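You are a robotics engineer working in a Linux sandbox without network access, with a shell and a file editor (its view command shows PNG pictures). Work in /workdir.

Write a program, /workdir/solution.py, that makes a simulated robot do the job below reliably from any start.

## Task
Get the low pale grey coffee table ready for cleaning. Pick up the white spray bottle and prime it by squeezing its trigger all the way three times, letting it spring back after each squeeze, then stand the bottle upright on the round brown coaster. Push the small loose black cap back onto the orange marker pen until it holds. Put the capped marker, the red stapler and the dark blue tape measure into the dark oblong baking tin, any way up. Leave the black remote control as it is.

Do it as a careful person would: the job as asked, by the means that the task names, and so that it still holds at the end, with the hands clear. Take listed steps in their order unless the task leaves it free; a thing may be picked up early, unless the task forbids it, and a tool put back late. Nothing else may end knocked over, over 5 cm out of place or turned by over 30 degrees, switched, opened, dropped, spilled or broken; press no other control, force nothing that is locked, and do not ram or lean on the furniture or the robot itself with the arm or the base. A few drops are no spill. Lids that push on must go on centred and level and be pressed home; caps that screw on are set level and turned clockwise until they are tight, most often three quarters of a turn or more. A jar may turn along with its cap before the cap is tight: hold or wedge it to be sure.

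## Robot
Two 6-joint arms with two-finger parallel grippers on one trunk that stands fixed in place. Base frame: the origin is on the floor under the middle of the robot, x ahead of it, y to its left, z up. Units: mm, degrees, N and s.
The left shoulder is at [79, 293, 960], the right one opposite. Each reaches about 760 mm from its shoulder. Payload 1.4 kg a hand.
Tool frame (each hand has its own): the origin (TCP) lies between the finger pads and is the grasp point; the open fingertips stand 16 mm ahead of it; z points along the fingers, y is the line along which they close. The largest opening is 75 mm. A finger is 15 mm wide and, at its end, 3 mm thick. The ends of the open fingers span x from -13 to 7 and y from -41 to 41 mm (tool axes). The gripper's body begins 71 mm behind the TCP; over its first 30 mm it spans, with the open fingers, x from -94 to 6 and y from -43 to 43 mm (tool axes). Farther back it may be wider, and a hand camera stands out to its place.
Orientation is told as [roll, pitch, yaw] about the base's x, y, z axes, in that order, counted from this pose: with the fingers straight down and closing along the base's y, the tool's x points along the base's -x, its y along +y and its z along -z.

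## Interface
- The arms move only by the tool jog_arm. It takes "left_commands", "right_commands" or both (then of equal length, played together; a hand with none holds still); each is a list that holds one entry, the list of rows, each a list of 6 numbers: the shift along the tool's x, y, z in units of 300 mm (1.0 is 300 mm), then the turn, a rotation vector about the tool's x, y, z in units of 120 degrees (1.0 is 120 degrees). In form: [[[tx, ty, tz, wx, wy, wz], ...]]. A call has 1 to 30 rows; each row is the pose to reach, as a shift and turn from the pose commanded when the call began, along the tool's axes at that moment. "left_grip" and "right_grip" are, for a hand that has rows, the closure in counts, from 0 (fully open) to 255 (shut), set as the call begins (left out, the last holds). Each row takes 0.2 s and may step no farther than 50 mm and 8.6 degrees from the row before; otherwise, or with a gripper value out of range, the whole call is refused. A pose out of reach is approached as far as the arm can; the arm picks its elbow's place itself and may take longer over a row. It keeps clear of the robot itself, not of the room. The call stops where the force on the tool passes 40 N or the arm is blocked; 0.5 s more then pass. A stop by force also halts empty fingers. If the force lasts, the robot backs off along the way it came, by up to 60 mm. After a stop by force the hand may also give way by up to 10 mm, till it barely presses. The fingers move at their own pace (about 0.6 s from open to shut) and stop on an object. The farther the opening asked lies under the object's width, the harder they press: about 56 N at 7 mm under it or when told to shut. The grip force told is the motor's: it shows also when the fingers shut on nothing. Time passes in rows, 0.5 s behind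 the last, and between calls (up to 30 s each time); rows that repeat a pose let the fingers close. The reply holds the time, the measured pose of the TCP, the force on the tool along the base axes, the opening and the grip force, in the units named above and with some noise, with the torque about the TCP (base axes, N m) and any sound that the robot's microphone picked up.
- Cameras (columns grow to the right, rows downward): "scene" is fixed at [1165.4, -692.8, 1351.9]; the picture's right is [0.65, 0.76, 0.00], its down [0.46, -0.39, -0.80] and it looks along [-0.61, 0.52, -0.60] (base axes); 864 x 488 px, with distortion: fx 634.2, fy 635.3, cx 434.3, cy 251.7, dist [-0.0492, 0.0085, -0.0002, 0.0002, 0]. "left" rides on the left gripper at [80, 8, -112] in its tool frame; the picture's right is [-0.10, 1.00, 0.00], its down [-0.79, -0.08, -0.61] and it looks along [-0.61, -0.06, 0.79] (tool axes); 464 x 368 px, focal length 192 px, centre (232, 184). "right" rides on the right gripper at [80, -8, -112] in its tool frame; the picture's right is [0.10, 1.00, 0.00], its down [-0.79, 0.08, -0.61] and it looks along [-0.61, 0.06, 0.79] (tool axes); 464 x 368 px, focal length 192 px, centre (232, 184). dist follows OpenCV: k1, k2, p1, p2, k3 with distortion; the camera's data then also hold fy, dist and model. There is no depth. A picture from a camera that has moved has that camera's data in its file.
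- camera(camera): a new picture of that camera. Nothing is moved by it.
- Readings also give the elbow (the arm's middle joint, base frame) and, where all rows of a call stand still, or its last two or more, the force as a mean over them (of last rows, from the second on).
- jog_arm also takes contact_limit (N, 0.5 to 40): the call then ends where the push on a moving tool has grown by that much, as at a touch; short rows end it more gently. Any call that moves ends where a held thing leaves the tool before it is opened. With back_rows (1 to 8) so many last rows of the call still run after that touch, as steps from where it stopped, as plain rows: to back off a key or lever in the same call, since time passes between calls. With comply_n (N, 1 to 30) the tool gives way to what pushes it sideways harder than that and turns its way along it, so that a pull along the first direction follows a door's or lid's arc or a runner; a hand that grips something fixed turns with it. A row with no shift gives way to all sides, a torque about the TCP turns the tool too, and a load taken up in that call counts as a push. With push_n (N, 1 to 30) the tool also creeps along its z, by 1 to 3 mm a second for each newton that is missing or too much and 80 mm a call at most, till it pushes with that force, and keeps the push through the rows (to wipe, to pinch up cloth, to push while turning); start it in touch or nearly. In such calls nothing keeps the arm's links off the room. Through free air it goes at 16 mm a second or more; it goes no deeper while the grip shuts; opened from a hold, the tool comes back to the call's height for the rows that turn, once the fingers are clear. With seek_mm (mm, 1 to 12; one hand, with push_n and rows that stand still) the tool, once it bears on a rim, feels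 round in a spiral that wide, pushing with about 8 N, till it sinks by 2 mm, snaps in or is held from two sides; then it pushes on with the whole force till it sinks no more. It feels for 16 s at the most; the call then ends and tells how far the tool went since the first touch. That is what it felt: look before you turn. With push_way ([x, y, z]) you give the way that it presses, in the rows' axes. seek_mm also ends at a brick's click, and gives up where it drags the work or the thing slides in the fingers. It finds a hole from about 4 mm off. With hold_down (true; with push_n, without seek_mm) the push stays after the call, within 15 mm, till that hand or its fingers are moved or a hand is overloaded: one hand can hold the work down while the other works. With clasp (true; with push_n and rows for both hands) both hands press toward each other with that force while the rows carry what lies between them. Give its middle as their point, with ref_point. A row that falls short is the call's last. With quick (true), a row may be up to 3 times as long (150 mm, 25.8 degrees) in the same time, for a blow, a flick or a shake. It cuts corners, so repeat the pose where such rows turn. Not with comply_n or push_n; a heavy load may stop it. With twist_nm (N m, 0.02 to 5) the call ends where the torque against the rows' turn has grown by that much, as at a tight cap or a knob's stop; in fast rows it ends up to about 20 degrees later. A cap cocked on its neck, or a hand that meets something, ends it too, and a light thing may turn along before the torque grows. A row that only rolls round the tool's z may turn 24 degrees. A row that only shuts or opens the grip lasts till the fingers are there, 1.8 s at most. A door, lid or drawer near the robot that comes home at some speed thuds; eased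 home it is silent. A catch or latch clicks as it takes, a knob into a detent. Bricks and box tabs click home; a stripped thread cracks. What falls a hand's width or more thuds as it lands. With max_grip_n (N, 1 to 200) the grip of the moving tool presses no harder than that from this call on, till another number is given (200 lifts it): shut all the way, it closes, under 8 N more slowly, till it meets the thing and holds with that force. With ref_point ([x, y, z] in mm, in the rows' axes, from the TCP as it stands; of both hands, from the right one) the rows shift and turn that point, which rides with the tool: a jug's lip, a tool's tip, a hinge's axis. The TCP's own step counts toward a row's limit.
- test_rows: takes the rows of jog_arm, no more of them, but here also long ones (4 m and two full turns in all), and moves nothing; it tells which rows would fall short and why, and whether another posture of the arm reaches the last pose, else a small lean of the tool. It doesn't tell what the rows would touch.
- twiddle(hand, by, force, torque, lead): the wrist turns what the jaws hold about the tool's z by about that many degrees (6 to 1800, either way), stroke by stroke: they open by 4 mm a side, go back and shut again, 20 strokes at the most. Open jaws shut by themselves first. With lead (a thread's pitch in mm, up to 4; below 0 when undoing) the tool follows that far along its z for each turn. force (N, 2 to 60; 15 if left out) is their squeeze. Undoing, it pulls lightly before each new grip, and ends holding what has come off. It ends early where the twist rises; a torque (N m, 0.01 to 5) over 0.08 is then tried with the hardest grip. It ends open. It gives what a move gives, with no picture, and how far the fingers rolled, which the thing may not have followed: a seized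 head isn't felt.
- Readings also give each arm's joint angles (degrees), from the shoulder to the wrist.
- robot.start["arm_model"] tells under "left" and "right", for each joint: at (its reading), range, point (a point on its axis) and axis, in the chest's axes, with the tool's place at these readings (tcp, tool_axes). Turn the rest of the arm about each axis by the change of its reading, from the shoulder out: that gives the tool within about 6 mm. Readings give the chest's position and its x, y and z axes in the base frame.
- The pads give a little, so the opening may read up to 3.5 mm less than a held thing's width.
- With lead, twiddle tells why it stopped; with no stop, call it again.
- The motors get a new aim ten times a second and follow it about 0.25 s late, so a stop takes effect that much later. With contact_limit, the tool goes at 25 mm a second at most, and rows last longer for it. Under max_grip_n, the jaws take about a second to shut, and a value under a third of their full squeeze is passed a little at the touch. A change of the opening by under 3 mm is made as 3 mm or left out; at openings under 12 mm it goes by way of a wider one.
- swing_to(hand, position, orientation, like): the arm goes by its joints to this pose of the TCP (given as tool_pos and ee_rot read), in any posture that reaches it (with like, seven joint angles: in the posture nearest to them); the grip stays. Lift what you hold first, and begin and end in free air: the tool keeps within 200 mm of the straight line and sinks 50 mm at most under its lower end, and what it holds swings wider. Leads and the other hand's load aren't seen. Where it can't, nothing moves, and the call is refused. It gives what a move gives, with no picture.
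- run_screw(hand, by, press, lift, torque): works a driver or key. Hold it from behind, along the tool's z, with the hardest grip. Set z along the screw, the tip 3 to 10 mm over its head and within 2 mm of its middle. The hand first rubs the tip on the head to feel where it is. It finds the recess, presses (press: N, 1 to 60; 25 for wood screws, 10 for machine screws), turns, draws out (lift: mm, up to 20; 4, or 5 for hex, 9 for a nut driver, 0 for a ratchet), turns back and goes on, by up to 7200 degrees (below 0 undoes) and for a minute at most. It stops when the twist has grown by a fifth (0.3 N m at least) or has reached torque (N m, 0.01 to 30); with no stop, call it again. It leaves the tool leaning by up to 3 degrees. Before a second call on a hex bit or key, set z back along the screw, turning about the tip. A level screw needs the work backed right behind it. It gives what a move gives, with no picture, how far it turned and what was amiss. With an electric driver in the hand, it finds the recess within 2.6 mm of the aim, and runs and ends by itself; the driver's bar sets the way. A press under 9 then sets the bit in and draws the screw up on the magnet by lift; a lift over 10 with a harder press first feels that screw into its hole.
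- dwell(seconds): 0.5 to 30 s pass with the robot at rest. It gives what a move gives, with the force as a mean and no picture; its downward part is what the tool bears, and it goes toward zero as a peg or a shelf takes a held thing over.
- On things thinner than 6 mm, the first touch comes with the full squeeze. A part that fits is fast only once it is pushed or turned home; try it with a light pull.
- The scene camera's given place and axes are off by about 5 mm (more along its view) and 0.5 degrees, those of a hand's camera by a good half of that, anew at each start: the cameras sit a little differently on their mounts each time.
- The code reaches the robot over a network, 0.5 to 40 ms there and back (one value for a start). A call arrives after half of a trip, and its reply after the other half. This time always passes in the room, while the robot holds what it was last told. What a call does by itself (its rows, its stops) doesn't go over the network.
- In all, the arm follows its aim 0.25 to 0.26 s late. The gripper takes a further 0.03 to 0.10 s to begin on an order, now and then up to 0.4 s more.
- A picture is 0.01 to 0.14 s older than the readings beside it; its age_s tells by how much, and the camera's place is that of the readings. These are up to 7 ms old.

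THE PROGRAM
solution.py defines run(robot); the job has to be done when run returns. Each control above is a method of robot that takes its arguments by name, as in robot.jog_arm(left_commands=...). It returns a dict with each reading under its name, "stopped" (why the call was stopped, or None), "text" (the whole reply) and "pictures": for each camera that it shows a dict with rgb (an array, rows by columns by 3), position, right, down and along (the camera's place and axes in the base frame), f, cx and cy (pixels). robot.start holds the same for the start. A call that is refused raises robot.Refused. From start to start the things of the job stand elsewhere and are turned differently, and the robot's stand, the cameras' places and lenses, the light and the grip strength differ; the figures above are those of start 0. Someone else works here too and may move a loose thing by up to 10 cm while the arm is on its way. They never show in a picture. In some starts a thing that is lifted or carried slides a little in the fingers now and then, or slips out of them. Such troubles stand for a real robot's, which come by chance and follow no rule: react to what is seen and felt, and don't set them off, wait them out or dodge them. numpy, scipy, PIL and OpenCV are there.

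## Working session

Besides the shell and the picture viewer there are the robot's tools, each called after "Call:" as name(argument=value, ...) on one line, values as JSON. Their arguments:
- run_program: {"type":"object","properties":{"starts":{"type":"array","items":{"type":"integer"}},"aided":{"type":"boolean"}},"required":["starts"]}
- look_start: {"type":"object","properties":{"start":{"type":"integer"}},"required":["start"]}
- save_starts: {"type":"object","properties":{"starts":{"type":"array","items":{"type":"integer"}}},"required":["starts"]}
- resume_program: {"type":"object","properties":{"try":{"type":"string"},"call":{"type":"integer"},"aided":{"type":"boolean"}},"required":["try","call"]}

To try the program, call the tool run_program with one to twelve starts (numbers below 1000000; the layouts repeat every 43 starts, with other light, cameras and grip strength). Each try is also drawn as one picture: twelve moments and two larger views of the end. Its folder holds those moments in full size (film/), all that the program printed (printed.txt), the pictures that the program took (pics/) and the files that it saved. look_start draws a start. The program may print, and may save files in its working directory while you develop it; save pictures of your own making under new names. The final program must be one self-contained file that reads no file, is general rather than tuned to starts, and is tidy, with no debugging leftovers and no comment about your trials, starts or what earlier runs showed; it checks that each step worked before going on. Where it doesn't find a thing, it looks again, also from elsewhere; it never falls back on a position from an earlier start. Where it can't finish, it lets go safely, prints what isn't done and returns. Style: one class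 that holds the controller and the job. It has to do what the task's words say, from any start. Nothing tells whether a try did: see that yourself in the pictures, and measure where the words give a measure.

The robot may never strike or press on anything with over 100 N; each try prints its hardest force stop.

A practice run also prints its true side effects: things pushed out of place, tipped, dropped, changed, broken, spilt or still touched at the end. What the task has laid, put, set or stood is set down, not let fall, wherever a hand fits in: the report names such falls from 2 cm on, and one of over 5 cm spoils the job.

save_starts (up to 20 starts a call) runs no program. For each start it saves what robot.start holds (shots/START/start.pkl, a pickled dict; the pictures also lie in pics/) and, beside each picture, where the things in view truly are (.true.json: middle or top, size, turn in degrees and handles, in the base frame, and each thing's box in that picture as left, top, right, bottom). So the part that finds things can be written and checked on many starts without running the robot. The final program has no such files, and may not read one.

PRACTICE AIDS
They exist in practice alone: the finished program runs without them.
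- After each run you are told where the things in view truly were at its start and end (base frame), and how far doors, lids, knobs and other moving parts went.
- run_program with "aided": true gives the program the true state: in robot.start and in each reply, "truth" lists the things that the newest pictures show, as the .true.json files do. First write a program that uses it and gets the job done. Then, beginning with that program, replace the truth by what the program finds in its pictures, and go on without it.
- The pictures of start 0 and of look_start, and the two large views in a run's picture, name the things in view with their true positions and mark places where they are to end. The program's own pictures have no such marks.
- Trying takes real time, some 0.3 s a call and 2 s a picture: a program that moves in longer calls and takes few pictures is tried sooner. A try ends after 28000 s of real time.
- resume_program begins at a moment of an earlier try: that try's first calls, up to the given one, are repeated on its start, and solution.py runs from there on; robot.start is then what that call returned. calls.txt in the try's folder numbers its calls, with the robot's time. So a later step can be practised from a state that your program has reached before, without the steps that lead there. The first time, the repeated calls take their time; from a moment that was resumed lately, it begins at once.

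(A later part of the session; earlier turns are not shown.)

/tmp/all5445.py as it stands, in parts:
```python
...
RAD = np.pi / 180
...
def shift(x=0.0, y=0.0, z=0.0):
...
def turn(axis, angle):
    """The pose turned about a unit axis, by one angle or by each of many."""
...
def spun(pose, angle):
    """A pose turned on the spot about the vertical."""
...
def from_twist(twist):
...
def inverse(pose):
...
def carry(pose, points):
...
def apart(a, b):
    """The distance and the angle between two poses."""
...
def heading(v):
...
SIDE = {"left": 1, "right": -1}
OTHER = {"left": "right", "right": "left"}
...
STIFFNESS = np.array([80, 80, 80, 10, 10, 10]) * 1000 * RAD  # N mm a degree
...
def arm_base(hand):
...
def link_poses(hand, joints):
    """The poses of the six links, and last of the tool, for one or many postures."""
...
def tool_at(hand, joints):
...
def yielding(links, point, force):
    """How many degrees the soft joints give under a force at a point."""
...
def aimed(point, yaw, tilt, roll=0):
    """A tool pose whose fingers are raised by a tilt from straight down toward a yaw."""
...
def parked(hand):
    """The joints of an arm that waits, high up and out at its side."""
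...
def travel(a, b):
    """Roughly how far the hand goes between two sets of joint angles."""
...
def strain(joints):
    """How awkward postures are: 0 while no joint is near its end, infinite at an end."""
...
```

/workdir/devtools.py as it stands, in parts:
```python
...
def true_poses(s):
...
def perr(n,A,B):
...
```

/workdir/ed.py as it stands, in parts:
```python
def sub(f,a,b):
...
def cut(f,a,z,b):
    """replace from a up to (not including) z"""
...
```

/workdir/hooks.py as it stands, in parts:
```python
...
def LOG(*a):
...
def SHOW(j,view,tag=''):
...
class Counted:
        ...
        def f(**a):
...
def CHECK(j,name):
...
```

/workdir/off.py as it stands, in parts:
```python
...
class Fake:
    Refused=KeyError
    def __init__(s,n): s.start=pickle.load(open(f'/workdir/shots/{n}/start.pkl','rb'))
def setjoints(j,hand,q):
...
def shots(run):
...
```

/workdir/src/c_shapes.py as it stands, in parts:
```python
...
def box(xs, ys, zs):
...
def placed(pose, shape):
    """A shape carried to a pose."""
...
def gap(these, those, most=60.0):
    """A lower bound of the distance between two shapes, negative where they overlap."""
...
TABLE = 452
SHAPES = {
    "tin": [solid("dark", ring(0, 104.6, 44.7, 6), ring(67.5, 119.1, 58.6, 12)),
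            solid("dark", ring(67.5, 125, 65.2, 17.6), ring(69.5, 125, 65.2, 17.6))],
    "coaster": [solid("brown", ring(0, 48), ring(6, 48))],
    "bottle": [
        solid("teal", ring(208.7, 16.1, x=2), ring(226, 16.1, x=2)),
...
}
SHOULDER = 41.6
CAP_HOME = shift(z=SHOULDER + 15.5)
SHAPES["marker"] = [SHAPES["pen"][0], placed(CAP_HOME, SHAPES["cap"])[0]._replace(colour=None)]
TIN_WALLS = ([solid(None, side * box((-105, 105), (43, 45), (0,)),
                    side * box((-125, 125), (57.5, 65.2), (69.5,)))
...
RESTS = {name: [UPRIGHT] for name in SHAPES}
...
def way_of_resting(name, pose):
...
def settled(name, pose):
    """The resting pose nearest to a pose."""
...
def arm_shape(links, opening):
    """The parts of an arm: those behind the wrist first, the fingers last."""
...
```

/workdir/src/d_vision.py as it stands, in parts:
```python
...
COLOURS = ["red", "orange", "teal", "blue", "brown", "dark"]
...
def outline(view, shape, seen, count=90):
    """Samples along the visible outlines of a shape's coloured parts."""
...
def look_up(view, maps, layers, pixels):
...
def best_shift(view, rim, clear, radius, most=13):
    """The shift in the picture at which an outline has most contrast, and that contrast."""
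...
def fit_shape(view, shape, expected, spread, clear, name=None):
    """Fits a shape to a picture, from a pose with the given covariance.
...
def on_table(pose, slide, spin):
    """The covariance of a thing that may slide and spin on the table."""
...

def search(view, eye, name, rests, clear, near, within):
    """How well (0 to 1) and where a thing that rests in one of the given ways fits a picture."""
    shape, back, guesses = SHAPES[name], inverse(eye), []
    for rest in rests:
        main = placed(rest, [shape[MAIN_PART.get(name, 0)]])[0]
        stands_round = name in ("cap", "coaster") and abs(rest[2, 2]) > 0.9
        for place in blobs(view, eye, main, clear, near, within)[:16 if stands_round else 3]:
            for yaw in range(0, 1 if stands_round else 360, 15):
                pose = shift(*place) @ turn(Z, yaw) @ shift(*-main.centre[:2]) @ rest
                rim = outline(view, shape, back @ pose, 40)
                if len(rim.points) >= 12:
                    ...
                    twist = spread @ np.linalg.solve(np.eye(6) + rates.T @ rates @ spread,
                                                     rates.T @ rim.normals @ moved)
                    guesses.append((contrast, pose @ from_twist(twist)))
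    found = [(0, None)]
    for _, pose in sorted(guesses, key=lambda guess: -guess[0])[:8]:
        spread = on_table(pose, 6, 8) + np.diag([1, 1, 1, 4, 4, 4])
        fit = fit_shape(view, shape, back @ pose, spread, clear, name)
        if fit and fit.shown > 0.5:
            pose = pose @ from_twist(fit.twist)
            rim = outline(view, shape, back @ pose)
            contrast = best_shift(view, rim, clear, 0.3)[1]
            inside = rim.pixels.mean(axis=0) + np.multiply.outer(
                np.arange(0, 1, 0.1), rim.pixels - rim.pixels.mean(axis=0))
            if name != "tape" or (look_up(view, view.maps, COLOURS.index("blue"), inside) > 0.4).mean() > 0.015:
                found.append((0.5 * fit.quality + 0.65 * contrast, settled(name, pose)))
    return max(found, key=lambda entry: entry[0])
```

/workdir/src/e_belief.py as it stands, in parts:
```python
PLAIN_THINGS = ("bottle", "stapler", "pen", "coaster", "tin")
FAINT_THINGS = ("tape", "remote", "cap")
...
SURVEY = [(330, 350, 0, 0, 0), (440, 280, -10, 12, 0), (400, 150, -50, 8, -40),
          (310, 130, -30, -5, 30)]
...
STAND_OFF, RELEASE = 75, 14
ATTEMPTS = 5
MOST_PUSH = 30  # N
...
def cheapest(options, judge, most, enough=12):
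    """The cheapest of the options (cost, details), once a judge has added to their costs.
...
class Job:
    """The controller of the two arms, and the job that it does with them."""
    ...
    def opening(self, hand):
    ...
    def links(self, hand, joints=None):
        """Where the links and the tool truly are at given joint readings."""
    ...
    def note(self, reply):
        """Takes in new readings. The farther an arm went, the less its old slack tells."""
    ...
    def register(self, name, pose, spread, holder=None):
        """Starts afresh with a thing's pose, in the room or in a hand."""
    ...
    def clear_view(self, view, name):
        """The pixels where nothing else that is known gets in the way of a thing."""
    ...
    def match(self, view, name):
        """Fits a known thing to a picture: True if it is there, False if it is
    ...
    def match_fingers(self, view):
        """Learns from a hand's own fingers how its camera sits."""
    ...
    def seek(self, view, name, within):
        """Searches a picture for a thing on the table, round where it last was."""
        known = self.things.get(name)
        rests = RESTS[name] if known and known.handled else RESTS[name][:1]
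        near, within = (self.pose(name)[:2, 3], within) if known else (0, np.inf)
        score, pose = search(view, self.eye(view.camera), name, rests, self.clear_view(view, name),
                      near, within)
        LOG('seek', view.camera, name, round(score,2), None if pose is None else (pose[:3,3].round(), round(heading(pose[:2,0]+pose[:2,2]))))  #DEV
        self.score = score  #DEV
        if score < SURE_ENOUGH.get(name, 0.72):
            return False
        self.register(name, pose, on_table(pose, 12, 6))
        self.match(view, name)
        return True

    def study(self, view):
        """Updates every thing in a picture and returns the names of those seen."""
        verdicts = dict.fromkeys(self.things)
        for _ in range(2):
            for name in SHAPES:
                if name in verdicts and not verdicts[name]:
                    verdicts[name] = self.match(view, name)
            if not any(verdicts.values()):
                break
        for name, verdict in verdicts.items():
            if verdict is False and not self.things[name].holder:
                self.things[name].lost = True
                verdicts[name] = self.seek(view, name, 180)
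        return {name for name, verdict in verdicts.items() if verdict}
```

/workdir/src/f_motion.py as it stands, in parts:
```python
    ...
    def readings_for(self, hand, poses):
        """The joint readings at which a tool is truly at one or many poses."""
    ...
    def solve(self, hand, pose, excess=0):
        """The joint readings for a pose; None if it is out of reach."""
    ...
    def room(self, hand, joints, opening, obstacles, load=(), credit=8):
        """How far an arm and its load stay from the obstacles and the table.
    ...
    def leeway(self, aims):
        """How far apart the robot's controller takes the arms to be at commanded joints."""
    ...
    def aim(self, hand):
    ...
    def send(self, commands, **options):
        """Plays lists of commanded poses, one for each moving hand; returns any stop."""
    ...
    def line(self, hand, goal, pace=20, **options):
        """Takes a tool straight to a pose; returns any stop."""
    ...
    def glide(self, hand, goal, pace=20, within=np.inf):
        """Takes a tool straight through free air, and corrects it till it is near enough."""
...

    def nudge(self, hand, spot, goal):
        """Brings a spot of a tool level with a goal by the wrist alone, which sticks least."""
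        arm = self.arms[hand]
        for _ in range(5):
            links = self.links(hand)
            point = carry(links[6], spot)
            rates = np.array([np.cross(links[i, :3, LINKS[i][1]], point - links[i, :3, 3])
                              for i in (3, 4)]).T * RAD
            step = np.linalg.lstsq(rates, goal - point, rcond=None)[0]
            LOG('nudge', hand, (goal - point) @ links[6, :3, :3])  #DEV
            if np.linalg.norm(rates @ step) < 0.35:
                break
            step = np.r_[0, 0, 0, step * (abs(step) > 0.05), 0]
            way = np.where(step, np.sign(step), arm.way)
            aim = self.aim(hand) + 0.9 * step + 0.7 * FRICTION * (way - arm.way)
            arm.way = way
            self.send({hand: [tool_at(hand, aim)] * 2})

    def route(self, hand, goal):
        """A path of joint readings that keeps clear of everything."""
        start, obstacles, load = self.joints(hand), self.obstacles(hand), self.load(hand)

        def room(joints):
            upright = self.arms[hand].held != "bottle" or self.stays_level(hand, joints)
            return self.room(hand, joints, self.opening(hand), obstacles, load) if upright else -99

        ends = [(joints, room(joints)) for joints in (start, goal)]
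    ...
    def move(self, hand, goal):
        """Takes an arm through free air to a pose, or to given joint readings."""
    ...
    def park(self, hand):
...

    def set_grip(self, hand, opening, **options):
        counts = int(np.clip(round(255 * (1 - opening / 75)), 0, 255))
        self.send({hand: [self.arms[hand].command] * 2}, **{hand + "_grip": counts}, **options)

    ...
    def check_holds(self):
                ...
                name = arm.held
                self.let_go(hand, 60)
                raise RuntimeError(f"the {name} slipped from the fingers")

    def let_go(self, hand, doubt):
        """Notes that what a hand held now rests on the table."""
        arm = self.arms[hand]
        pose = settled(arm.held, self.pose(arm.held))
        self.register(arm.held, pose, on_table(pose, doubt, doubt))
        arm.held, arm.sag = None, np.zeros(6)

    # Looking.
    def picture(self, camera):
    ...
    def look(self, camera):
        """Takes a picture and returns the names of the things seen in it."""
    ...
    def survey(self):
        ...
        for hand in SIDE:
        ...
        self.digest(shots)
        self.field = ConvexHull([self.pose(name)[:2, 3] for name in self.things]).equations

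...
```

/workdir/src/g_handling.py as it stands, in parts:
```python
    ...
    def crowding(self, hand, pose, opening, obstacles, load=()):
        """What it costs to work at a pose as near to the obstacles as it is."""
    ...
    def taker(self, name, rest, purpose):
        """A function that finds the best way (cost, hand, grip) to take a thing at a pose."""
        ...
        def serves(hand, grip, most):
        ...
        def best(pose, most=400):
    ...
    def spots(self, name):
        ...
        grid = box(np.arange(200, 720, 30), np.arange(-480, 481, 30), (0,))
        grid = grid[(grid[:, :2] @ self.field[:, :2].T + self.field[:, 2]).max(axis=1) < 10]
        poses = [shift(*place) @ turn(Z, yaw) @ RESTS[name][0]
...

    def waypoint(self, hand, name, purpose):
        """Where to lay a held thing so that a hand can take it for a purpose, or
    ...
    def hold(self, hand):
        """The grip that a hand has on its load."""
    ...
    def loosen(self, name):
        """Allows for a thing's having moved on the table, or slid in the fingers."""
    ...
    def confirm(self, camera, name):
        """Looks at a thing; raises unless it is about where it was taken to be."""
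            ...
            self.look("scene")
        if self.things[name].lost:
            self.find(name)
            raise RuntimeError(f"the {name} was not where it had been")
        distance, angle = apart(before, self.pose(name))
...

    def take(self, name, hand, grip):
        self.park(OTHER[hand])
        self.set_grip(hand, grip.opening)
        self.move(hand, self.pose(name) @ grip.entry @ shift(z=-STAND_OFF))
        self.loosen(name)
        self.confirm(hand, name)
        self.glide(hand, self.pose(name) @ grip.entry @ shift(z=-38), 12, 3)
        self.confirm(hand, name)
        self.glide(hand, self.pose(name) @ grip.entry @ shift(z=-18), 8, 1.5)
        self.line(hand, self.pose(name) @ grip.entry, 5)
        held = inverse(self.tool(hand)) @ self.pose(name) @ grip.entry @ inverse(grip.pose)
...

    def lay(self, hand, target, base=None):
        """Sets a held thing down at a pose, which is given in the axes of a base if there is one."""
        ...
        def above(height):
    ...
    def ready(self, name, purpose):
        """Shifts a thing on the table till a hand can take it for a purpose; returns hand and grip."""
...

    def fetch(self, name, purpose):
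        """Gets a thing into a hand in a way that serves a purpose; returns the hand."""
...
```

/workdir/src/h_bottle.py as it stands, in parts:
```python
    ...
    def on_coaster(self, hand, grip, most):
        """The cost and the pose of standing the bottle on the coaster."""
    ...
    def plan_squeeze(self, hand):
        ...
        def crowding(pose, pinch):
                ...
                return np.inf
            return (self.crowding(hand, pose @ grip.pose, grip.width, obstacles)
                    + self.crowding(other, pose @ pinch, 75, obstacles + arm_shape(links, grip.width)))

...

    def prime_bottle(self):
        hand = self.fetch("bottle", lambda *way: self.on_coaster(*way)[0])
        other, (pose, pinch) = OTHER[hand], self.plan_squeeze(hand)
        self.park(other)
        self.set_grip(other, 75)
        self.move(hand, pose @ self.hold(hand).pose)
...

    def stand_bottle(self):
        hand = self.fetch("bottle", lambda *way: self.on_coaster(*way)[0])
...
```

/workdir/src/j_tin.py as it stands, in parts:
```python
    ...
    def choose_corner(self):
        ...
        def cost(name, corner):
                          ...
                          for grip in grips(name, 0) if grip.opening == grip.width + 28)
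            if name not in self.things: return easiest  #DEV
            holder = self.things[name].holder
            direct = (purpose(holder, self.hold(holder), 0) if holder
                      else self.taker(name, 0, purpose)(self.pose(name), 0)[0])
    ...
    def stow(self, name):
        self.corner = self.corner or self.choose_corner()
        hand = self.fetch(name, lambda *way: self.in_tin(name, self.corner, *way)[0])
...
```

```bash
cd /workdir && cat > src/i_cap.py <<'EOF'

    # The pen: one hand holds its butt, the other the cap, and they meet in the air.

    def fetch_pen_and_cap(self):
        """Gets the two into different hands; returns the pen's hand and the cap's."""
        def by(name, wanted):
            return lambda hand, grip, most: (
                0 if hand == wanted and (name == "cap" or grip.pose[2, 3] < -30) else np.inf)

        def cost(name, hand):
            holder, pose = self.things[name].holder, self.pose(name)
            if holder:
                return min(by(name, hand)(holder, self.hold(holder), 0), 25)
            direct = self.taker(name, way_of_resting(name, pose), by(name, hand))(pose)[0]
            return min(direct, 15 if name == "cap" else 10)

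        self.locate("pen", "cap")
        hand = min(SIDE, key=lambda hand: cost("pen", hand) + cost("cap", OTHER[hand]))
        purposes = {"pen": by("pen", hand), "cap": by("cap", OTHER[hand])}
        for name, purpose in purposes.items():
            if not self.serves(name, purpose):
                self.ready(name, purpose)
        for name, purpose in purposes.items():
            self.fetch(name, purpose)
        return hand, OTHER[hand]

    def plan_mating(self, hand, other):
        """The joint readings of both arms with the cap home, where they can press it hard."""
        frames = np.tile(np.eye(4), (6000, 1, 1))
        frames[:, :3, :3] = Rotation.random(len(frames), self.random).as_matrix()
        frames[:, :3, 3] = self.random.uniform([270, -200, 580], [540, 200, 820], (len(frames), 3))
        spins, obstacles = turn(Z, range(0, 360, 15)), self.obstacles(*SIDE)

        def postures(hand, middle, sign):
            """For each frame at the cap's mouth: a cost; joints there, drawn back, and their give."""
            where = np.repeat(frames, len(spins), axis=0)
            joints, drawn = (self.readings_for(hand, (
                frames[:, None] @ spins @ shift(z=middle - sign * back) @ self.hold(hand).pose
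            ).reshape(-1, 4, 4)) for back in (0, 60 * (sign < 0)))
            give = yielding(link_poses(hand, joints), where[:, :3, 3], sign * where[:, :3, 2])
            costs = (strain(joints) + strain(drawn) + strain(joints + MOST_PUSH * give)
                     + 0.3 * RAD * (give**2 * STIFFNESS).sum(axis=1) + (joints[:, 4] / 70) ** 4)
            costs = np.where(np.isfinite(costs), costs, np.inf).reshape(len(frames), -1)
            picks = costs.argmin(axis=1) + len(spins) * np.arange(len(frames))
            return costs.min(axis=1), np.stack([joints, drawn, give], axis=1)[picks]

        def judge(*sides):
            sides = dict(zip((hand, other), sides))
            if any(self.room(hand, joints, 14, obstacles, self.load(hand)) < 30
                   for hand, side in sides.items() for joints in side[:2]):
                return np.inf
            for force in range(0, MOST_PUSH + 1, 2):
                if self.leeway({hand: side[0] + force * side[2] for hand, side in sides.items()}) < 8:
                    return np.inf if force < 18 else (MOST_PUSH + 2 - force) / 3
            return 0

        pen_costs, pen_sides = postures(hand, -MOUTH, 1)
        cap_costs, cap_sides = postures(other, 15.5, -1)
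        costs = pen_costs + cap_costs + self.outlying(frames[:, :2, 3]) / 40 + frames[:, 2, 3] / 300
        cost, pen_side, cap_side = cheapest(zip(costs, pen_sides, cap_sides), judge, 500, 30)
        LOG('mating plan', round(cost,2), pen_side is not None and (pen_side[0], cap_side[0]))  #DEV
        if cost == np.inf:
            raise RuntimeError("no place to cap the pen")
        return pen_side[0], cap_side[0]

    def seating(self):
        """How far the cap's mouth is to the side of its home on the pen, and short of it."""
        x, y, z = carry(inverse(self.pose("pen")) @ self.pose("cap"), -15.5 * Z)
        return np.hypot(x, y), z - MOUTH

    def in_line(self, short, tool):
        """The pose nearest to a given one at which the cap's tool holds it in line with the pen."""
        pen, held = self.pose("pen"), self.things["cap"].pose
        spin = heading((inverse(pen) @ tool @ held)[:2, 0])
        return pen @ shift(z=MOUTH + 15.5 + short) @ turn(Z, spin) @ inverse(held)

    def line_up(self, hand, other):
        """Brings the cap's mouth just in front of the nib."""
        pen_joints, cap_joints = self.plan_mating(hand, other)
        self.make_way(other, pen_joints, 130)
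        self.move(hand, pen_joints)
        self.check_load(hand)
        self.move(other, self.in_line(60, self.links(other, cap_joints)[6]))
        self.check_load(other)
        for short in (36, 26, 25, 24, 24, 24):
            self.loosen("pen")
            self.loosen("cap")
            for camera in ("scene", hand):
                self.look(camera)
            if "pen" not in self.look(other):
                raise RuntimeError("the pen doesn't show in front of the cap")
            aside, away = self.seating()
            LOG('line up', round(aside,1), round(away,1))  #DEV
            if aside < 1.6 and away < 28:
                break
            self.line(other, self.in_line(short, self.tool(other)), 5)

    def press_home(self, hand, other):
        """Slides the cap over the nib and presses ever harder; returns whether it then holds."""
        for short in (19, 13, 6):
            self.line(other, self.in_line(short, self.tool(other)), 3)
            LOG('slide', np.round(self.seating(),1))  #DEV
        pen = self.pose("pen")
        rest = {hand: self.aim(hand),
                other: self.readings_for(other, self.in_line(0, self.tool(other))) + self.arms[other].sag}

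        def bear(forces):
            """Commands the joints as far beyond home as they give under each force (pen's axes)."""
            return self.send({arm: [tool_at(arm, rest[arm] + yielding(
                self.links(arm), carry(pen, MOUTH * Z), sign * pen[:3, :3] @ force))
                for force in forces] for arm, sign in ((hand, 1), (other, -1))})

        push, stirs = 3, np.arange(29) * 0.8
        bear(np.outer([0, 1, 2, push], Z))
        for size in (0.8, 1.6, 2.5):
            LOG('seat', np.round(self.seating(),1))  #DEV
            if not 6 < self.seating()[1] < 15:
                break
            swell = size * np.sin(np.linspace(0, np.pi, len(stirs)))
            bear(np.c_[swell * np.cos(stirs), swell * np.sin(stirs), 0 * swell + 2])
        entered = self.seating()[0] < 5 and self.seating()[1] <= 6
        try:
            while entered and push < MOST_PUSH and "snap" not in self.reply["text"]:
                entered = not bear(np.outer([push + 1, push + 2, push + 3], Z))
                push += 3
                LOG('push', push, np.round(self.seating(),1))  #DEV
        except RuntimeError as trouble:
            print("The push ends early:", trouble)
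        bear(np.outer(np.linspace(push, 0, push // 2 + 2), Z))
        if not entered:
            return False
        slack = self.seating()[1]
        bear(np.outer([-1, -2, -3, -3], Z))
        LOG('pull', round(slack,1), np.round(self.seating(),1))  #DEV
        holds = self.seating()[1] < slack + 6
        bear(np.outer([-2, -1, 0], Z))
        return holds

    def cap_pen(self):
        if "marker" in self.things:
            return
        hand, other = self.fetch_pen_and_cap()
        self.line_up(hand, other)
        if not self.press_home(hand, other):
            raise RuntimeError("the cap doesn't hold")
        self.register("marker", self.things["pen"].pose, np.zeros((6, 6)), hand)
        del self.things["pen"], self.things["cap"]
        self.arms[hand].held, self.arms[other].held = "marker", None
        self.set_grip(other, 36)
        self.glide(other, self.tool(other) @ shift(z=-50), 10)
        self.loosen("marker")
        self.look(other)
EOF
cat > src/k_job.py <<'EOF'

    # The job.

    def withdraw(self):
        """Draws the hands back from whatever they were at."""
        if {arm.held for arm in self.arms.values()} == {"pen", "cap"}:
            hand, (aside, away) = self.things["cap"].holder, self.seating()
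            if aside < 30 and away < 50:
                self.line(hand, shift(*(60 - away) * self.pose("pen")[:3, 2]) @ self.tool(hand), 6)
        for hand, arm in sorted(self.arms.items(), key=lambda entry: entry[1].held is not None):
            obstacles, load = self.obstacles(hand), self.load(hand)
            if self.room(hand, self.joints(hand), self.opening(hand), obstacles, load) < 20:
                tool = self.tool(hand)
                self.line(hand, shift(z=25) @ tool if arm.held else tool @ shift(z=-STAND_OFF), 10)

    def attempt(self, step, tries=ATTEMPTS):
        """Does a step, looking about and starting it anew after any mishap."""
        for mishaps in range(tries):
            for action in [self.withdraw, lambda: self.look("scene")] * (mishaps > 0) + [step]:
                try:
                    action()
                    if action is step:
                        return True
                except (RuntimeError, self.robot.Refused) as trouble:
                    print("Trouble:", trouble)
                    LOG('TROUBLE', trouble, [(f.name,f.lineno) for f in traceback.extract_tb(trouble.__traceback__)[1:]])  #DEV
        return False

    def empty_hands(self):
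        """Lays whatever the hands still hold on the table."""
        for hand, arm in self.arms.items():
            if arm.held:
                self.lay(hand, self.waypoint(hand, arm.held, lambda *_: 0))

    def clear_hands(self):
        self.withdraw()
        for hand in SIDE:
            self.park(hand)

    def run(self):
        steps = {"prime the bottle": self.prime_bottle,
                 "stand the bottle on the coaster": self.stand_bottle,
                 "cap the pen": self.cap_pen,
                 "put the marker in the tin": lambda: self.stow("marker"),
                 "put the stapler in the tin": lambda: self.stow("stapler"),
                 "put the tape measure in the tin": lambda: self.stow("tape")}
        undone = list(steps)
        if self.attempt(self.survey):
            for title, step in steps.items():
                CHECK(self, title.split()[0] + title.split()[2])  #DEV
                if self.attempt(step):
                    undone.remove(title)
                else:
                    self.attempt(self.empty_hands)
        self.attempt(self.clear_hands)
        print("Not done: " + "; ".join(undone) if undone else "The job is done.")


def run(robot):
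    Job(robot).run()
EOF
cat > /tmp/e4.py <<'EOF'
import sys; sys.path.insert(0,'/workdir')
from ed import *
cut('c_shapes.py','SHOULDER = 41.6','TIN_WALLS','''MOUTH = 43.5  # where the cap's mouth sits on the pen
SHAPES["marker"] = [SHAPES["pen"][0], *placed(shift(z=MOUTH + 15.5), SHAPES["cap"])]
''')
cut('f_motion.py','    def nudge(self','    def route(self','')
sub('f_motion.py','''    def set_grip(self''','''    def outlying(self, places):
        """How far places (x, y) are outside the part of the table where the things were found."""
        return np.maximum((places @ self.field[:, :2].T + self.field[:, 2]).max(axis=1), 0)

    def make_way(self, hand, goal, margin=60):
        """Takes an arm out of the other's way to given joint readings. A load stays over the table."""
        if not self.arms[hand].held or goal is None:
            return self.park(hand)
        other, tool, load = OTHER[hand], self.tool(hand), self.load(hand)
        obstacles = self.obstacles(hand)
        swept = [part for joints in np.linspace(self.joints(other), goal, 4)
                 for part in arm_shape(self.links(other, joints), 75)]
        places = box(range(280, 560, 40), range(-480, 481, 40), (TABLE + 110, TABLE + 190, TABLE + 290))
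        poses = np.array([shift(*place - tool[:3, 3]) @ spun(tool, spin)
                          for place in places for spin in (-60, -30, 0, 30, 60)])
        postures = self.readings_for(hand, poses)
        costs = strain(postures) + self.outlying(poses[:, :2, 3]) / 30

        def judge(joints):
            parts = arm_shape(self.links(hand, joints), 14) + placed(self.links(hand, joints)[6], load)
            free = gap(parts, swept, margin) >= margin and self.room(hand, joints, 14, obstacles, load) > 35
            return 0 if free else np.inf

        cost, joints = cheapest([(cost + travel(self.joints(hand), joints) / 300, joints)
                                 for cost, joints in zip(costs, postures) if cost < np.inf], judge, 1000, 1)[:2]
        return self.move(hand, joints if cost < np.inf else parked(hand))

    def set_grip(self''')
cut('f_motion.py','        self.field = ConvexHull',None,'''        places = [self.pose(name)[:2, 3] for name in self.things]
        if len(places) < 4:
            raise RuntimeError("too few things show on the table")
        self.field = ConvexHull(places).equations

    def digest(self, shots):
        """Goes over the survey's pictures three times, each time from better guesses."""
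        now = self.reply
        for wanted in (PLAIN_THINGS, PLAIN_THINGS, ()):
            if not wanted:
                for name in PLAIN_THINGS + FAINT_THINGS:
                    self.elect(name, shots)
            self.spread += 0.1 * self.prior
            for name, thing in self.things.items():
                self.register(name, thing.pose, on_table(thing.pose, 6, 3))
            for reply, view in shots:
                self.note(reply)
                if view.camera in SIDE:
                    self.match_fingers(view)
                for name in list(self.things) + list(wanted):
                    if name in self.things:
                        self.match(view, name) if name in self.things else None
                    else:
                        self.seek(view, name, np.inf)
                if not wanted: SHOW(self, view)  #DEV
            LOG('sightings', {n: t.sightings for n, t in self.things.items()})  #DEV
            if wanted:
                self.things = {name: thing for name, thing in self.things.items() if thing.sightings > 1}
        self.note(now)

    def elect(self, name, shots):
        """Of the poses that single pictures suggest for a thing, takes the one that all support best."""
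        poses, views = [self.things.pop(name).pose] if name in self.things else [], []
        for self.reply, view in shots:
            eye, clear = self.eye(view.camera), self.clear_view(view, name)
            views.append((view, inverse(eye), clear))
            score, pose = search(view, eye, name, RESTS[name][:1], clear, 0, np.inf)
            if score > 0.62 and all(np.max(apart(pose, known)) > 8 for known in poses):
                poses.append(pose)

        def support(pose):
            spread = on_table(pose, 3.5, 2) + np.diag([0.5, 0.5, 0.5, 2, 2, 2])
            fits = [(view, back, clear, fit_shape(view, SHAPES[name], back @ pose, spread, clear, name))
                    for view, back, clear in views]
            return sum(fit.shown * (likeness(view, name, back @ pose, fit, clear) - 0.6)
                       for view, back, clear, fit in fits if fit and fit.shown > 0.4)

        votes = [support(pose) for pose in poses]
        LOG('elect', name, [(round(v,2), *p[:2,3].round(), round(heading(p[:2,0]+p[:2,2]))) for v,p in zip(votes,poses)])  #DEV
        if max(votes, default=0) > 0.2:
            pose = poses[np.argmax(votes)]
            self.register(name, pose, on_table(pose, 6, 3))

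    def viewpoints(self, hand, name):
        """Tool poses to look for a thing from: first on its last place, then on all the table."""
        poses = [aimed((x, y * SIDE[hand], 820), yaw * SIDE[hand], tilt, roll * SIDE[hand])
                 for x, y, yaw, tilt, roll in SURVEY]
        if name in self.things:
            place = self.pose(name)[:3, 3]
            yaw = heading(place - arm_base(hand))
            near = [aimed(place, yaw + swing, tilt) @ shift(x=-50, z=-back)
                    for swing in (0, 35, -35) for back, tilt in ((170, 10), (200, 35), (330, 25))]
            near = [pose for pose in near if np.isfinite(strain(self.readings_for(hand, pose))) and self.room(
                hand, self.readings_for(hand, pose), 75, self.obstacles(hand)) > 45 and (
                name != "bottle" or pose[2, 3] > TABLE + 300)]
            poses = near[::2][:3] + poses
        return poses

    def find(self, name):
        """Looks for a thing that isn't where it was, from more and more places."""
        def shows(camera):
            view = self.picture(camera)
            found = name in self.study(view) or self.seek(view, name, np.inf)
            SHOW(self, view, 'find ' + name)  #DEV
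            return found

        self.withdraw()
        place = self.pose(name)[:3, 3] if name in self.things else np.zeros(3)
        for hand in sorted(SIDE, key=lambda hand: np.linalg.norm(place - arm_base(hand))):
            if not self.arms[hand].held:
                self.set_grip(hand, 75)
                for pose in self.viewpoints(hand, name):
                    self.make_way(OTHER[hand], self.solve(hand, pose))
                    self.move(hand, pose)
                    if shows(hand):
                        return
                self.park(hand)
                if shows("scene"):
                    return
        raise RuntimeError(f"the {name} can't be found")

    def locate(self, *names):
        """Finds those of the named things whose place isn't known."""
        for name in names:
            if name not in self.things or self.things[name].lost:
                self.find(name)
''')
sub('f_motion.py','''                for name in list(self.things) + list(wanted):
                    if name in self.things:
                        self.match(view, name) if name in self.things else None
                    else:
                        self.seek(view, name, np.inf)
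''','''                self.study(view, 0)
                for name in wanted:
                    if name not in self.things:
                        self.seek(view, name, np.inf)
''')
sub('e_belief.py','''    def study(self, view):
        """Updates every thing in a picture and returns the names of those seen."""''','''    def study(self, view, within=180):
        """Updates every thing in a picture and returns the names of those seen.

        One that is plainly not at its place is sought within a distance of it.
        """''')
sub('e_belief.py','''            if verdict is False and not self.things[name].holder:
                self.things[name].lost = True
                verdicts[name] = self.seek(view, name, 180)''','''            if verdict is False and within and not self.things[name].holder:
                self.things[name].lost = True
                verdicts[name] = self.seek(view, name, within)''')
sub('e_belief.py','''        score, pose = search(view, self.eye(view.camera), name, rests, self.clear_view(view, name),
                      near, within)''','''        clear = self.clear_view(view, name)
        score, pose = search(view, self.eye(view.camera), name, rests, clear, near, within)''')
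cut('d_vision.py','def search(','    shape, back, guesses','''def likeness(view, name, expected, fit, clear):
    """How much (0 to 1) a fitted outline looks like a thing."""
    rim = outline(view, SHAPES[name], expected @ from_twist(fit.twist))
    if not len(rim.points):
        return 0
    return 0.5 * fit.quality + 0.65 * best_shift(view, rim, clear, 0.3)[1]


def shows_blue(view, rim):
    middle = rim.pixels.mean(axis=0)
    inside = middle + np.multiply.outer(np.arange(0, 1, 0.1), rim.pixels - middle)
    return (look_up(view, view.maps, COLOURS.index("blue"), inside) > 0.4).mean() > 0.015


def search(view, eye, name, rests, clear, near, within):
    """How well (0 to 1) and where a thing that rests in one of the given ways fits a picture."""
''')
cut('d_vision.py','''            pose = pose @ from_twist(fit.twist)
            rim = outline''','    return max(found','''            score, pose = likeness(view, name, back @ pose, fit, clear), pose @ from_twist(fit.twist)
            if score and (name != "tape" or shows_blue(view, outline(view, shape, back @ pose))):
                found.append((score, settled(name, pose)))
''')
sub('g_handling.py','''        grid = grid[(grid[:, :2] @ self.field[:, :2].T + self.field[:, 2]).max(axis=1) < 10]''','''        grid = grid[self.outlying(grid[:, :2]) < 10]''')
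sub('g_handling.py','''        if self.things[name].lost:
            self.find(name)
            raise''','''        if self.things[name].lost:
            raise''')
sub('g_handling.py','''    def take(self, name, hand, grip):
        self.park(OTHER[hand])''','''    def check_load(self, hand):
        """Looks how a thing now sits in a hand."""
        self.loosen(self.arms[hand].held)
        self.look("scene")
        self.look(hand)

    def take(self, name, hand, grip):
        self.make_way(OTHER[hand], self.solve(hand, self.pose(name) @ grip.entry))''')
sub('g_handling.py','''        self.park(OTHER[hand])
        self.move(hand, above(85 if base == "tin" else 25))
        self.loosen(name)
        before = above(0)
        self.look("scene")
        self.look(hand)
        if base and self.things[base].lost:
            self.find(base)
        if apart(before, above(0))[0] > 25:''','''        self.make_way(OTHER[hand], self.solve(hand, above(0)))
        self.move(hand, above(85 if base == "tin" else 25))
        before = above(0)
        self.check_load(hand)
        if (base and self.things[base].lost) or apart(before, above(0))[0] > 25:''')
cut('g_handling.py','    def fetch(self',None,'''    def serves(self, name, purpose):
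        """Whether a thing is held in a way that serves a purpose."""
        holder = self.things[name].holder
        return holder and purpose(holder, self.hold(holder), 60) < np.inf

    def fetch(self, name, purpose):
        """Gets a thing into a hand in a way that serves a purpose; returns the hand."""
        if not self.serves(name, purpose):
            self.take(name, *self.ready(name, purpose))
        return self.things[name].holder
''')
sub('h_bottle.py','''            return (self.crowding(hand, pose @ grip.pose, grip.width, obstacles)
''','''            if min(self.leeway({hand: self.readings_for(hand, pose @ grip.pose),
                                other: self.readings_for(other, pose @ pinch @ shift(z=-back))})
                   for back in (0, STAND_OFF)) < 8:
                return np.inf
            return (self.crowding(hand, pose @ grip.pose, grip.width, obstacles)
''')
sub('h_bottle.py','''    def prime_bottle(self):
        hand =''','''    def prime_bottle(self):
        if self.squeezes >= 3:
            return
        self.locate("bottle", "coaster")
        hand =''')
cut('h_bottle.py','    def stand_bottle(self):',None,'''    def bottle_stands(self):
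        """Whether the bottle stands free, upright and on the middle of the coaster."""
        x, y = (inverse(self.pose("coaster")) @ self.pose("bottle"))[:2, 3]
        return not self.things["bottle"].holder and np.hypot(x, y) < 18 and self.pose("bottle")[2, 2] > 0.99

    def stand_bottle(self):
        self.locate("bottle", "coaster")
        if not self.bottle_stands():
            hand = self.fetch("bottle", lambda *way: self.on_coaster(*way)[0])
            self.park(OTHER[hand])
            self.check_load(hand)
            cost, pose = self.on_coaster(hand, self.hold(hand), 60)
            if cost == np.inf:
                raise RuntimeError("the coaster is out of reach")
            self.lay(hand, inverse(self.pose("coaster")) @ pose, "coaster")
            self.confirm(hand, "bottle")
        if not self.bottle_stands():
            raise RuntimeError("the bottle isn't on the coaster")
''')
sub('j_tin.py','''        self.corner = self.corner or''','''        if name in self.packed:
            return
        if name == "marker" and "pen" in self.things:
            raise RuntimeError("the pen has no cap on")
        self.locate("tin", name)
        self.corner = self.corner or''')
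sub('j_tin.py','''            if name not in self.things: return easiest  #DEV
''','''            if name not in self.things:
                return min(easiest, 30)
''')
sub('f_motion.py','''        pose = settled(arm.held, self.pose(arm.held))
''','''        pose = settled(arm.held, self.pose(arm.held))
        if arm.held == "bottle" and np.linalg.norm((pose - self.pose("coaster"))[:2, 3]) < 30:
            pose = shift(z=6) @ pose
''')
sub('f_motion.py','''                self.let_go(hand, 60)
''','''                self.let_go(hand, 60)
                self.things[name].lost = True
''')
sub('f_motion.py','''            return self.room(hand, joints, self.opening(hand), obstacles, load) if upright else -99
''','''            if not upright:
                return -99
            return min(self.room(hand, joints, self.opening(hand), obstacles, load),
                       self.leeway({hand: joints}) + 15)
''')
EOF
python /tmp/e4.py && python build.py && cat > t_dig.py <<'EOF'
from off import *
import sys
for run in sys.argv[1:]:
    n,j,S=shots(run);T=true_poses(n);t=time.time();L=[]
    import dev;dev.LOG=None
    j.digest.__func__.__globals__['LOG']=lambda *a: L.append(a) if a[0] in('elect',) else None
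    j.digest(S)
    print(run,'%.0fs'%(time.time()-t),' '.join('%s %s'%(k,'%.1f/%.0f(%d)'%(*perr(k,j.pose(k),T[k]),j.things[k].sightings) if k in j.things else 'MISSING') for k in T))
    for a in L:
        if len(a[2])!=1: print('   ',*a)
EOF
ls runs/*/shots.pkl; timeout 500 python t_dig.py 010_start3 015_start2 016_start0
```

```text
1877 lines
runs/010_start0/shots.pkl
runs/010_start2/shots.pkl
runs/010_start3/shots.pkl
runs/010_start5/shots.pkl
runs/015_start0/shots.pkl
runs/015_start2/shots.pkl
runs/016_start0/shots.pkl
010_start3 9s bottle 3.5/-1(2) coaster 3.4/0(5) pen 3.3/-2(9) cap 4.0/0(2) tin 1.0/1(9) stapler 3.5/-1(9) tape 3.4/0(5) remote 3.4/-0(4)
    elect stapler [(2.65, 645.0, 224.0, -102), (2.62, 651.0, 230.0, -103)]
    elect pen [(2.85, 476.0, 99.0, -165), (2.06, 500.0, 104.0, 15), (2.56, 483.0, 103.0, -166)]
    elect remote [(0.37, 219.0, 247.0, 60), (-0.12, 478.0, -90.0, 6), (-0.08, 477.0, -72.0, 0)]
    elect cap [(0.86, 594.0, 46.0, -38), (0.68, 589.0, 53.0, 168), (0.85, 595.0, 51.0, 155), (0.64, 588.0, 52.0, -151), (-2.55, 712.0, -358.0, 56)]
015_start2 10s bottle 16.8/2(3) coaster 16.5/0(9) pen 13.6/-1(9) cap 11.3/0(2) tin 12.1/1(7) stapler 13.6/1(9) tape 14.4/1(7) remote 16.9/0(7)
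    elect tin [(1.13, 362.0, 211.0, -2), (1.15, 361.0, 211.0, 177), (1.26, 370.0, 210.0, -3), (-1.7, 356.0, 175.0, -2)]
    elect tape [(1.52, 426.0, 350.0, 55), (1.41, 431.0, 344.0, 49), (1.41, 424.0, 347.0, -124)]
    elect remote [(1.25, 644.0, -90.0, 60), (1.21, 651.0, -94.0, 61), (-2.09, 733.0, -354.0, 2)]
    elect cap [(1.73, 268.0, 105.0, -83), (1.64, 267.0, 109.0, 168), (-0.8, 745.0, 533.0, -63), (1.63, 268.0, 109.0, 105), (1.39, 266.0, 102.0, -172), (-1.02, 810.0, 726.0, 160)]
016_start0 10s bottle 10.0/1(4) coaster 8.5/0(7) pen 5.1/-1(9) cap 2.7/0(4) tin 3.0/1(9) stapler 6.3/1(5) tape 3.4/1(4) remote 8.8/1(7)
    elect pen [(3.07, 437.0, -114.0, 16), (2.17, 435.0, -115.0, -163)]
    elect coaster [(1.56, 634.0, 26.0, -3), (1.61, 643.0, 25.0, 1)]
    elect tin [(1.56, 427.0, 44.0, 2), (-1.31, 419.0, 14.0, 1)]
    elect tape [(1.06, 282.0, 205.0, -142), (1.05, 285.0, 209.0, 38)]
    elect remote [(1.1, 696.0, -262.0, 64), (0.78, 686.0, -254.0, 60)]
    elect cap [(1.67, 319.0, -66.0, -97), (-0.17, 326.0, -64.0, 147), (0.88, 313.0, -66.0, -79), (-1.87, 840.0, 643.0, 153), (1.66, 320.0, -68.0, -110)]
```

Call:
run_program(starts=[0,1,2,4])

```text
start 0: the program ran to its end; ended at 1008 s after 1013 calls; force stops 0; side effects: stapler was let fall 5 cm into its place; picture: runs/021_start0/film.png
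truly, at the start (base frame, mm): spray bottle middle [669.0, 140.0, 587.0], turned -7.0 degrees; spray bottle trigger middle [632.0, 145.0, 677.0], turned to -0.0 degrees (shut 0.0, open 20.0); coaster middle [640.0, 18.0, 455.0], turned -101.0 degrees; marker pen middle [437.0, -119.0, 459.0], turned 107.0 degrees; loaf tin middle [430.0, 41.0, 487.0], turned 0.0 degrees; stapler middle [357.0, -350.0, 468.0], turned 6.0 degrees; tape measure middle [286.0, 206.0, 485.0], turned -143.0 degrees; stapler arm middle [358.0, -350.0, 493.0], turned to -0.0 degrees (shut 0.0, open 9.0); marker cap middle [320.0, -68.0, 467.0], turned 0.0 degrees; remote control middle [695.0, -268.0, 461.0], turned 60.0 degrees; coffee table middle [505.0, 182.0, 225.0], turned 0.0 degrees
truly, at the end (base frame, mm): spray bottle middle [382.0, 178.0, 587.0], turned 20.0 degrees; spray bottle trigger middle [348.0, 165.0, 677.0], turned to -0.0 degrees (shut 0.0, open 20.0); coaster middle [640.0, 18.0, 455.0], turned -101.0 degrees; marker pen middle [347.0, -107.0, 459.0], turned -162.0 degrees; loaf tin middle [430.0, 41.0, 487.0], turned 0.0 degrees; stapler middle [435.0, -204.0, 471.0], turned 7.0 degrees; tape measure middle [286.0, 206.0, 485.0], turned -143.0 degrees; stapler arm middle [440.0, -229.0, 470.0], turned to -0.0 degrees (shut 0.0, open 9.0)
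truly, parts that move: spray bottle trigger turns from 0 (shut) to 20 (open) degrees: -0 at the start, -0 to 20 on the way, -0 at the end; stapler arm turns from 0 (shut) to 9 (open) degrees: -0 at the start, -0 to -0 on the way, -0 at the end
checkpoint primebottle 41
checkpoint standbottle 92
Trouble: row 1 steps farther than a row can; nothing moved
Trouble: row 1 steps farther than a row can; nothing moved
Trouble: row 1 steps farther than a row can; nothing moved
Trouble: row 1 steps farther than a row can; nothing moved
Trouble: row 1 steps farther than a row can; nothing moved
Trouble: row 1 steps farther than a row can; nothing moved
Trouble: row 1 steps farther than a row can; nothing moved
Trouble: row 1 steps farther than a row can; nothing moved
Trouble: row 1 steps farther than a row can; nothing moved
Trouble: row 1 steps farther than a row can; nothing moved
checkpoint cappen 244
Trouble: no way to get hold of the pen
Trouble: no way to get hold of the pen
Trouble: no way to get hold of the pen
Trouble: no way to get hold of the pen
Trouble: no way to get hold of the pen
checkpoint putmarker 926
Trouble: the pen has no cap on
Trouble: the pen has no cap on
Trouble: the pen has no cap on
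Trouble: the pen has no cap on
Trouble: the pen has no cap on
checkpoint putstapler 930
Trouble: the stapler slipped from the fingers
Trouble: the stapler slipped from the fingers
Trouble: no way to get hold of the stapler
Trouble: no way to get hold of the stapler
Trouble: no way to get hold of the stapler
checkpoint puttape 1002
Trouble: no free path
Trouble: no free path
Trouble: no free path
Trouble: no free path
Trouble: no free path
Not done: stand the bottle on the coaster; cap the pen; put the marker in the tin; put the stapler in the tin; put the tape measure in the tin

start 1: the program ran to its end; ended at 805 s after 901 calls; force stops 0; side effects: none; picture: runs/021_start1/film.png
truly, at the start (base frame, mm): spray bottle middle [663.0, 106.0, 587.0], turned 90.0 degrees; spray bottle trigger middle [663.0, 70.0, 677.0], turned to -0.0 degrees (shut 0.0, open 20.0); coaster middle [625.0, -50.0, 455.0], turned 42.0 degrees; marker pen middle [435.0, -101.0, 459.0], turned 107.0 degrees; loaf tin middle [379.0, 117.0, 487.0], turned 179.0 degrees; stapler middle [281.0, -224.0, 468.0], turned -130.0 degrees; tape measure middle [367.0, 331.0, 485.0], turned -54.0 degrees; stapler arm middle [280.0, -225.0, 493.0], turned to -0.0 degrees (shut 0.0, open 9.0); marker cap middle [318.0, -50.0, 467.0], turned 0.0 degrees; coffee table middle [503.0, 200.0, 225.0], turned 0.0 degrees; remote control middle [693.0, -250.0, 461.0], turned 60.0 degrees
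truly, at the end (base frame, mm): spray bottle middle [448.0, 262.0, 587.0], turned -140.0 degrees; spray bottle trigger middle [476.0, 286.0, 677.0], turned to -0.0 degrees (shut 0.0, open 20.0); coaster middle [639.0, -43.0, 455.0], turned 37.0 degrees; marker pen middle [412.0, -120.0, 459.0], turned 30.0 degrees; loaf tin middle [379.0, 117.0, 487.0], turned 179.0 degrees; stapler middle [439.0, -60.0, 468.0], turned -61.0 degrees; tape measure middle [460.0, 114.0, 489.0], turned 89.0 degrees
truly, parts that move: spray bottle trigger turns from 0 (shut) to 20 (open) degrees: -0 at the start, -0 to 20 on the way, -0 at the end; stapler arm turns from 0 (shut) to 9 (open) degrees: -0 at the start, -0 to -0 on the way, -0 at the end
checkpoint primebottle 41
checkpoint standbottle 97
Trouble: row 1 steps farther than a row can; nothing moved
Trouble: row 1 steps farther than a row can; nothing moved
Trouble: row 1 steps farther than a row can; nothing moved
Trouble: row 1 steps farther than a row can; nothing moved
Trouble: row 1 steps farther than a row can; nothing moved
Trouble: row 1 steps farther than a row can; nothing moved
Trouble: row 1 steps farther than a row can; nothing moved
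Trouble: row 1 steps farther than a row can; nothing moved
Trouble: row 1 steps farther than a row can; nothing moved
Trouble: row 1 steps farther than a row can; nothing moved
checkpoint cappen 247
Trouble: no way to get hold of the pen
Trouble: no way to get hold of the pen
Trouble: no way to get hold of the pen
Trouble: no way to get hold of the pen
Trouble: no way to get hold of the cap
Trouble: no free path
Trouble: no free path
checkpoint putmarker 777
Trouble: the pen has no cap on
Trouble: the pen has no cap on
Trouble: the pen has no cap on
Trouble: the pen has no cap on
Trouble: the pen has no cap on
checkpoint putstapler 781
Trouble: the tin has moved
Trouble: the arm can't follow its path
Trouble: no free path
Trouble: the arm can't follow its path
Trouble: the arm can't follow its path
checkpoint puttape 859
Not done: stand the bottle on the coaster; cap the pen; put the marker in the tin; put the stapler in the tin

start 2: the program ran to its end; ended at 368 s after 327 calls; force stops 0; side effects: none; picture: runs/021_start2/film.png
truly, at the start (base frame, mm): spray bottle middle [596.0, 307.0, 587.0], turned -153.0 degrees; spray bottle trigger middle [629.0, 324.0, 677.0], turned to -0.0 degrees (shut 0.0, open 20.0); coaster middle [579.0, 104.0, 455.0], turned 100.0 degrees; marker pen middle [387.0, 43.0, 459.0], turned 107.0 degrees; loaf tin middle [368.0, 201.0, 487.0], turned 176.0 degrees; stapler middle [414.0, -63.0, 468.0], turned -145.0 degrees; tape measure middle [434.0, 334.0, 485.0], turned 52.0 degrees; stapler arm middle [413.0, -64.0, 493.0], turned to -0.0 degrees (shut 0.0, open 9.0); marker cap middle [270.0, 94.0, 467.0], turned 0.0 degrees; coffee table middle [455.0, 344.0, 225.0], turned 0.0 degrees;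 remote control middle [645.0, -106.0, 461.0], turned 60.0 degrees
truly, at the end (base frame, mm): spray bottle middle [582.0, 113.0, 593.0], turned 124.0 degrees; spray bottle trigger middle [602.0, 83.0, 683.0], turned to -0.0 degrees (shut 0.0, open 20.0); coaster middle [579.0, 104.0, 455.0], turned 100.0 degrees; marker pen middle [384.0, 48.0, 459.0], turned 150.0 degrees; loaf tin middle [366.0, 202.0, 487.0], turned 174.0 degrees; stapler middle [343.0, 183.0, 472.0], turned 178.0 degrees; tape measure middle [446.0, 193.0, 489.0], turned 86.0 degrees; coffee table middle [455.0, 344.0, 225.0], turned 0.0 degrees
truly, parts that move: spray bottle trigger turns from 0 (shut) to 20 (open) degrees: -0 at the start, -0 to 20 on the way, -0 at the end; stapler arm turns from 0 (shut) to 9 (open) degrees: -0 at the start, -0 to -0 on the way, -0 at the end
checkpoint primebottle 41
checkpoint standbottle 92
checkpoint cappen 110
Trouble: the fingers didn't get round the cap
Trouble: a pose is out of reach
Trouble: no free path
Trouble: no free path
Trouble: the cap doesn't hold
checkpoint putmarker 260
Trouble: the pen has no cap on
Trouble: the pen has no cap on
Trouble: the pen has no cap on
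Trouble: the pen has no cap on
Trouble: the pen has no cap on
checkpoint putstapler 264
checkpoint puttape 294
Trouble: the arm can't follow its path
Trouble: the arm can't follow its path
Not done: cap the pen; put the marker in the tin

start 4: the program ran to its end; ended at 229 s after 175 calls; force stops 0; side effects: none; picture: runs/021_start4/film.png
truly, at the start (base frame, mm): spray bottle middle [699.0, 135.0, 587.0], turned 83.0 degrees; spray bottle trigger middle [694.0, 98.0, 677.0], turned to -0.0 degrees (shut 0.0, open 20.0); coaster middle [635.0, -84.0, 455.0], turned 158.0 degrees; marker pen middle [437.0, -85.0, 459.0], turned 108.0 degrees; loaf tin middle [418.0, 147.0, 487.0], turned -174.0 degrees; stapler middle [474.0, -182.0, 468.0], turned -165.0 degrees; tape measure middle [394.0, 288.0, 485.0], turned 132.0 degrees; stapler arm middle [473.0, -182.0, 493.0], turned to -0.0 degrees (shut 0.0, open 9.0); marker cap middle [320.0, -34.0, 467.0], turned 0.0 degrees; coffee table middle [505.0, 216.0, 225.0], turned 0.0 degrees; remote control middle [695.0, -234.0, 461.0], turned 60.0 degrees
truly, at the end (base frame, mm): spray bottle middle [699.0, 135.0, 587.0], turned 83.0 degrees; spray bottle trigger middle [694.0, 98.0, 677.0], turned to -0.0 degrees (shut 0.0, open 20.0); coaster middle [635.0, -84.0, 455.0], turned 158.0 degrees; marker pen middle [439.0, -64.0, 459.0], turned 111.0 degrees; loaf tin middle [418.0, 146.0, 487.0], turned -174.0 degrees; stapler middle [395.0, 137.0, 472.0], turned -176.0 degrees; tape measure middle [497.0, 154.0, 489.0], turned 96.0 degrees
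truly, parts that move: spray bottle trigger turns from 0 (shut) to 20 (open) degrees: -0 at the start, -0 to -0 on the way, -0 at the end; stapler arm turns from 0 (shut) to 9 (open) degrees: -0 at the start, -0 to -0 on the way, -0 at the end
checkpoint primebottle 41
Trouble: no way to get hold of the bottle
Trouble: no way to get hold of the bottle
Trouble: no way to get hold of the bottle
Trouble: no way to get hold of the bottle
Trouble: no way to get hold of the bottle
checkpoint standbottle 45
Trouble: no way to get hold of the bottle
Trouble: no way to get hold of the bottle
Trouble: no way to get hold of the bottle
Trouble: no way to get hold of the bottle
Trouble: no way to get hold of the bottle
checkpoint cappen 49
Trouble: the fingers didn't get round the pen
Trouble: no free path
Trouble: no free path
Trouble: no free path
Trouble: no free path
checkpoint putmarker 108
Trouble: the pen has no cap on
Trouble: the pen has no cap on
Trouble: the pen has no cap on
Trouble: the pen has no cap on
Trouble: the pen has no cap on
checkpoint putstapler 112
checkpoint puttape 141
Not done: prime the bottle; stand the bottle on the coaster; cap the pen; put the marker in the tin
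```

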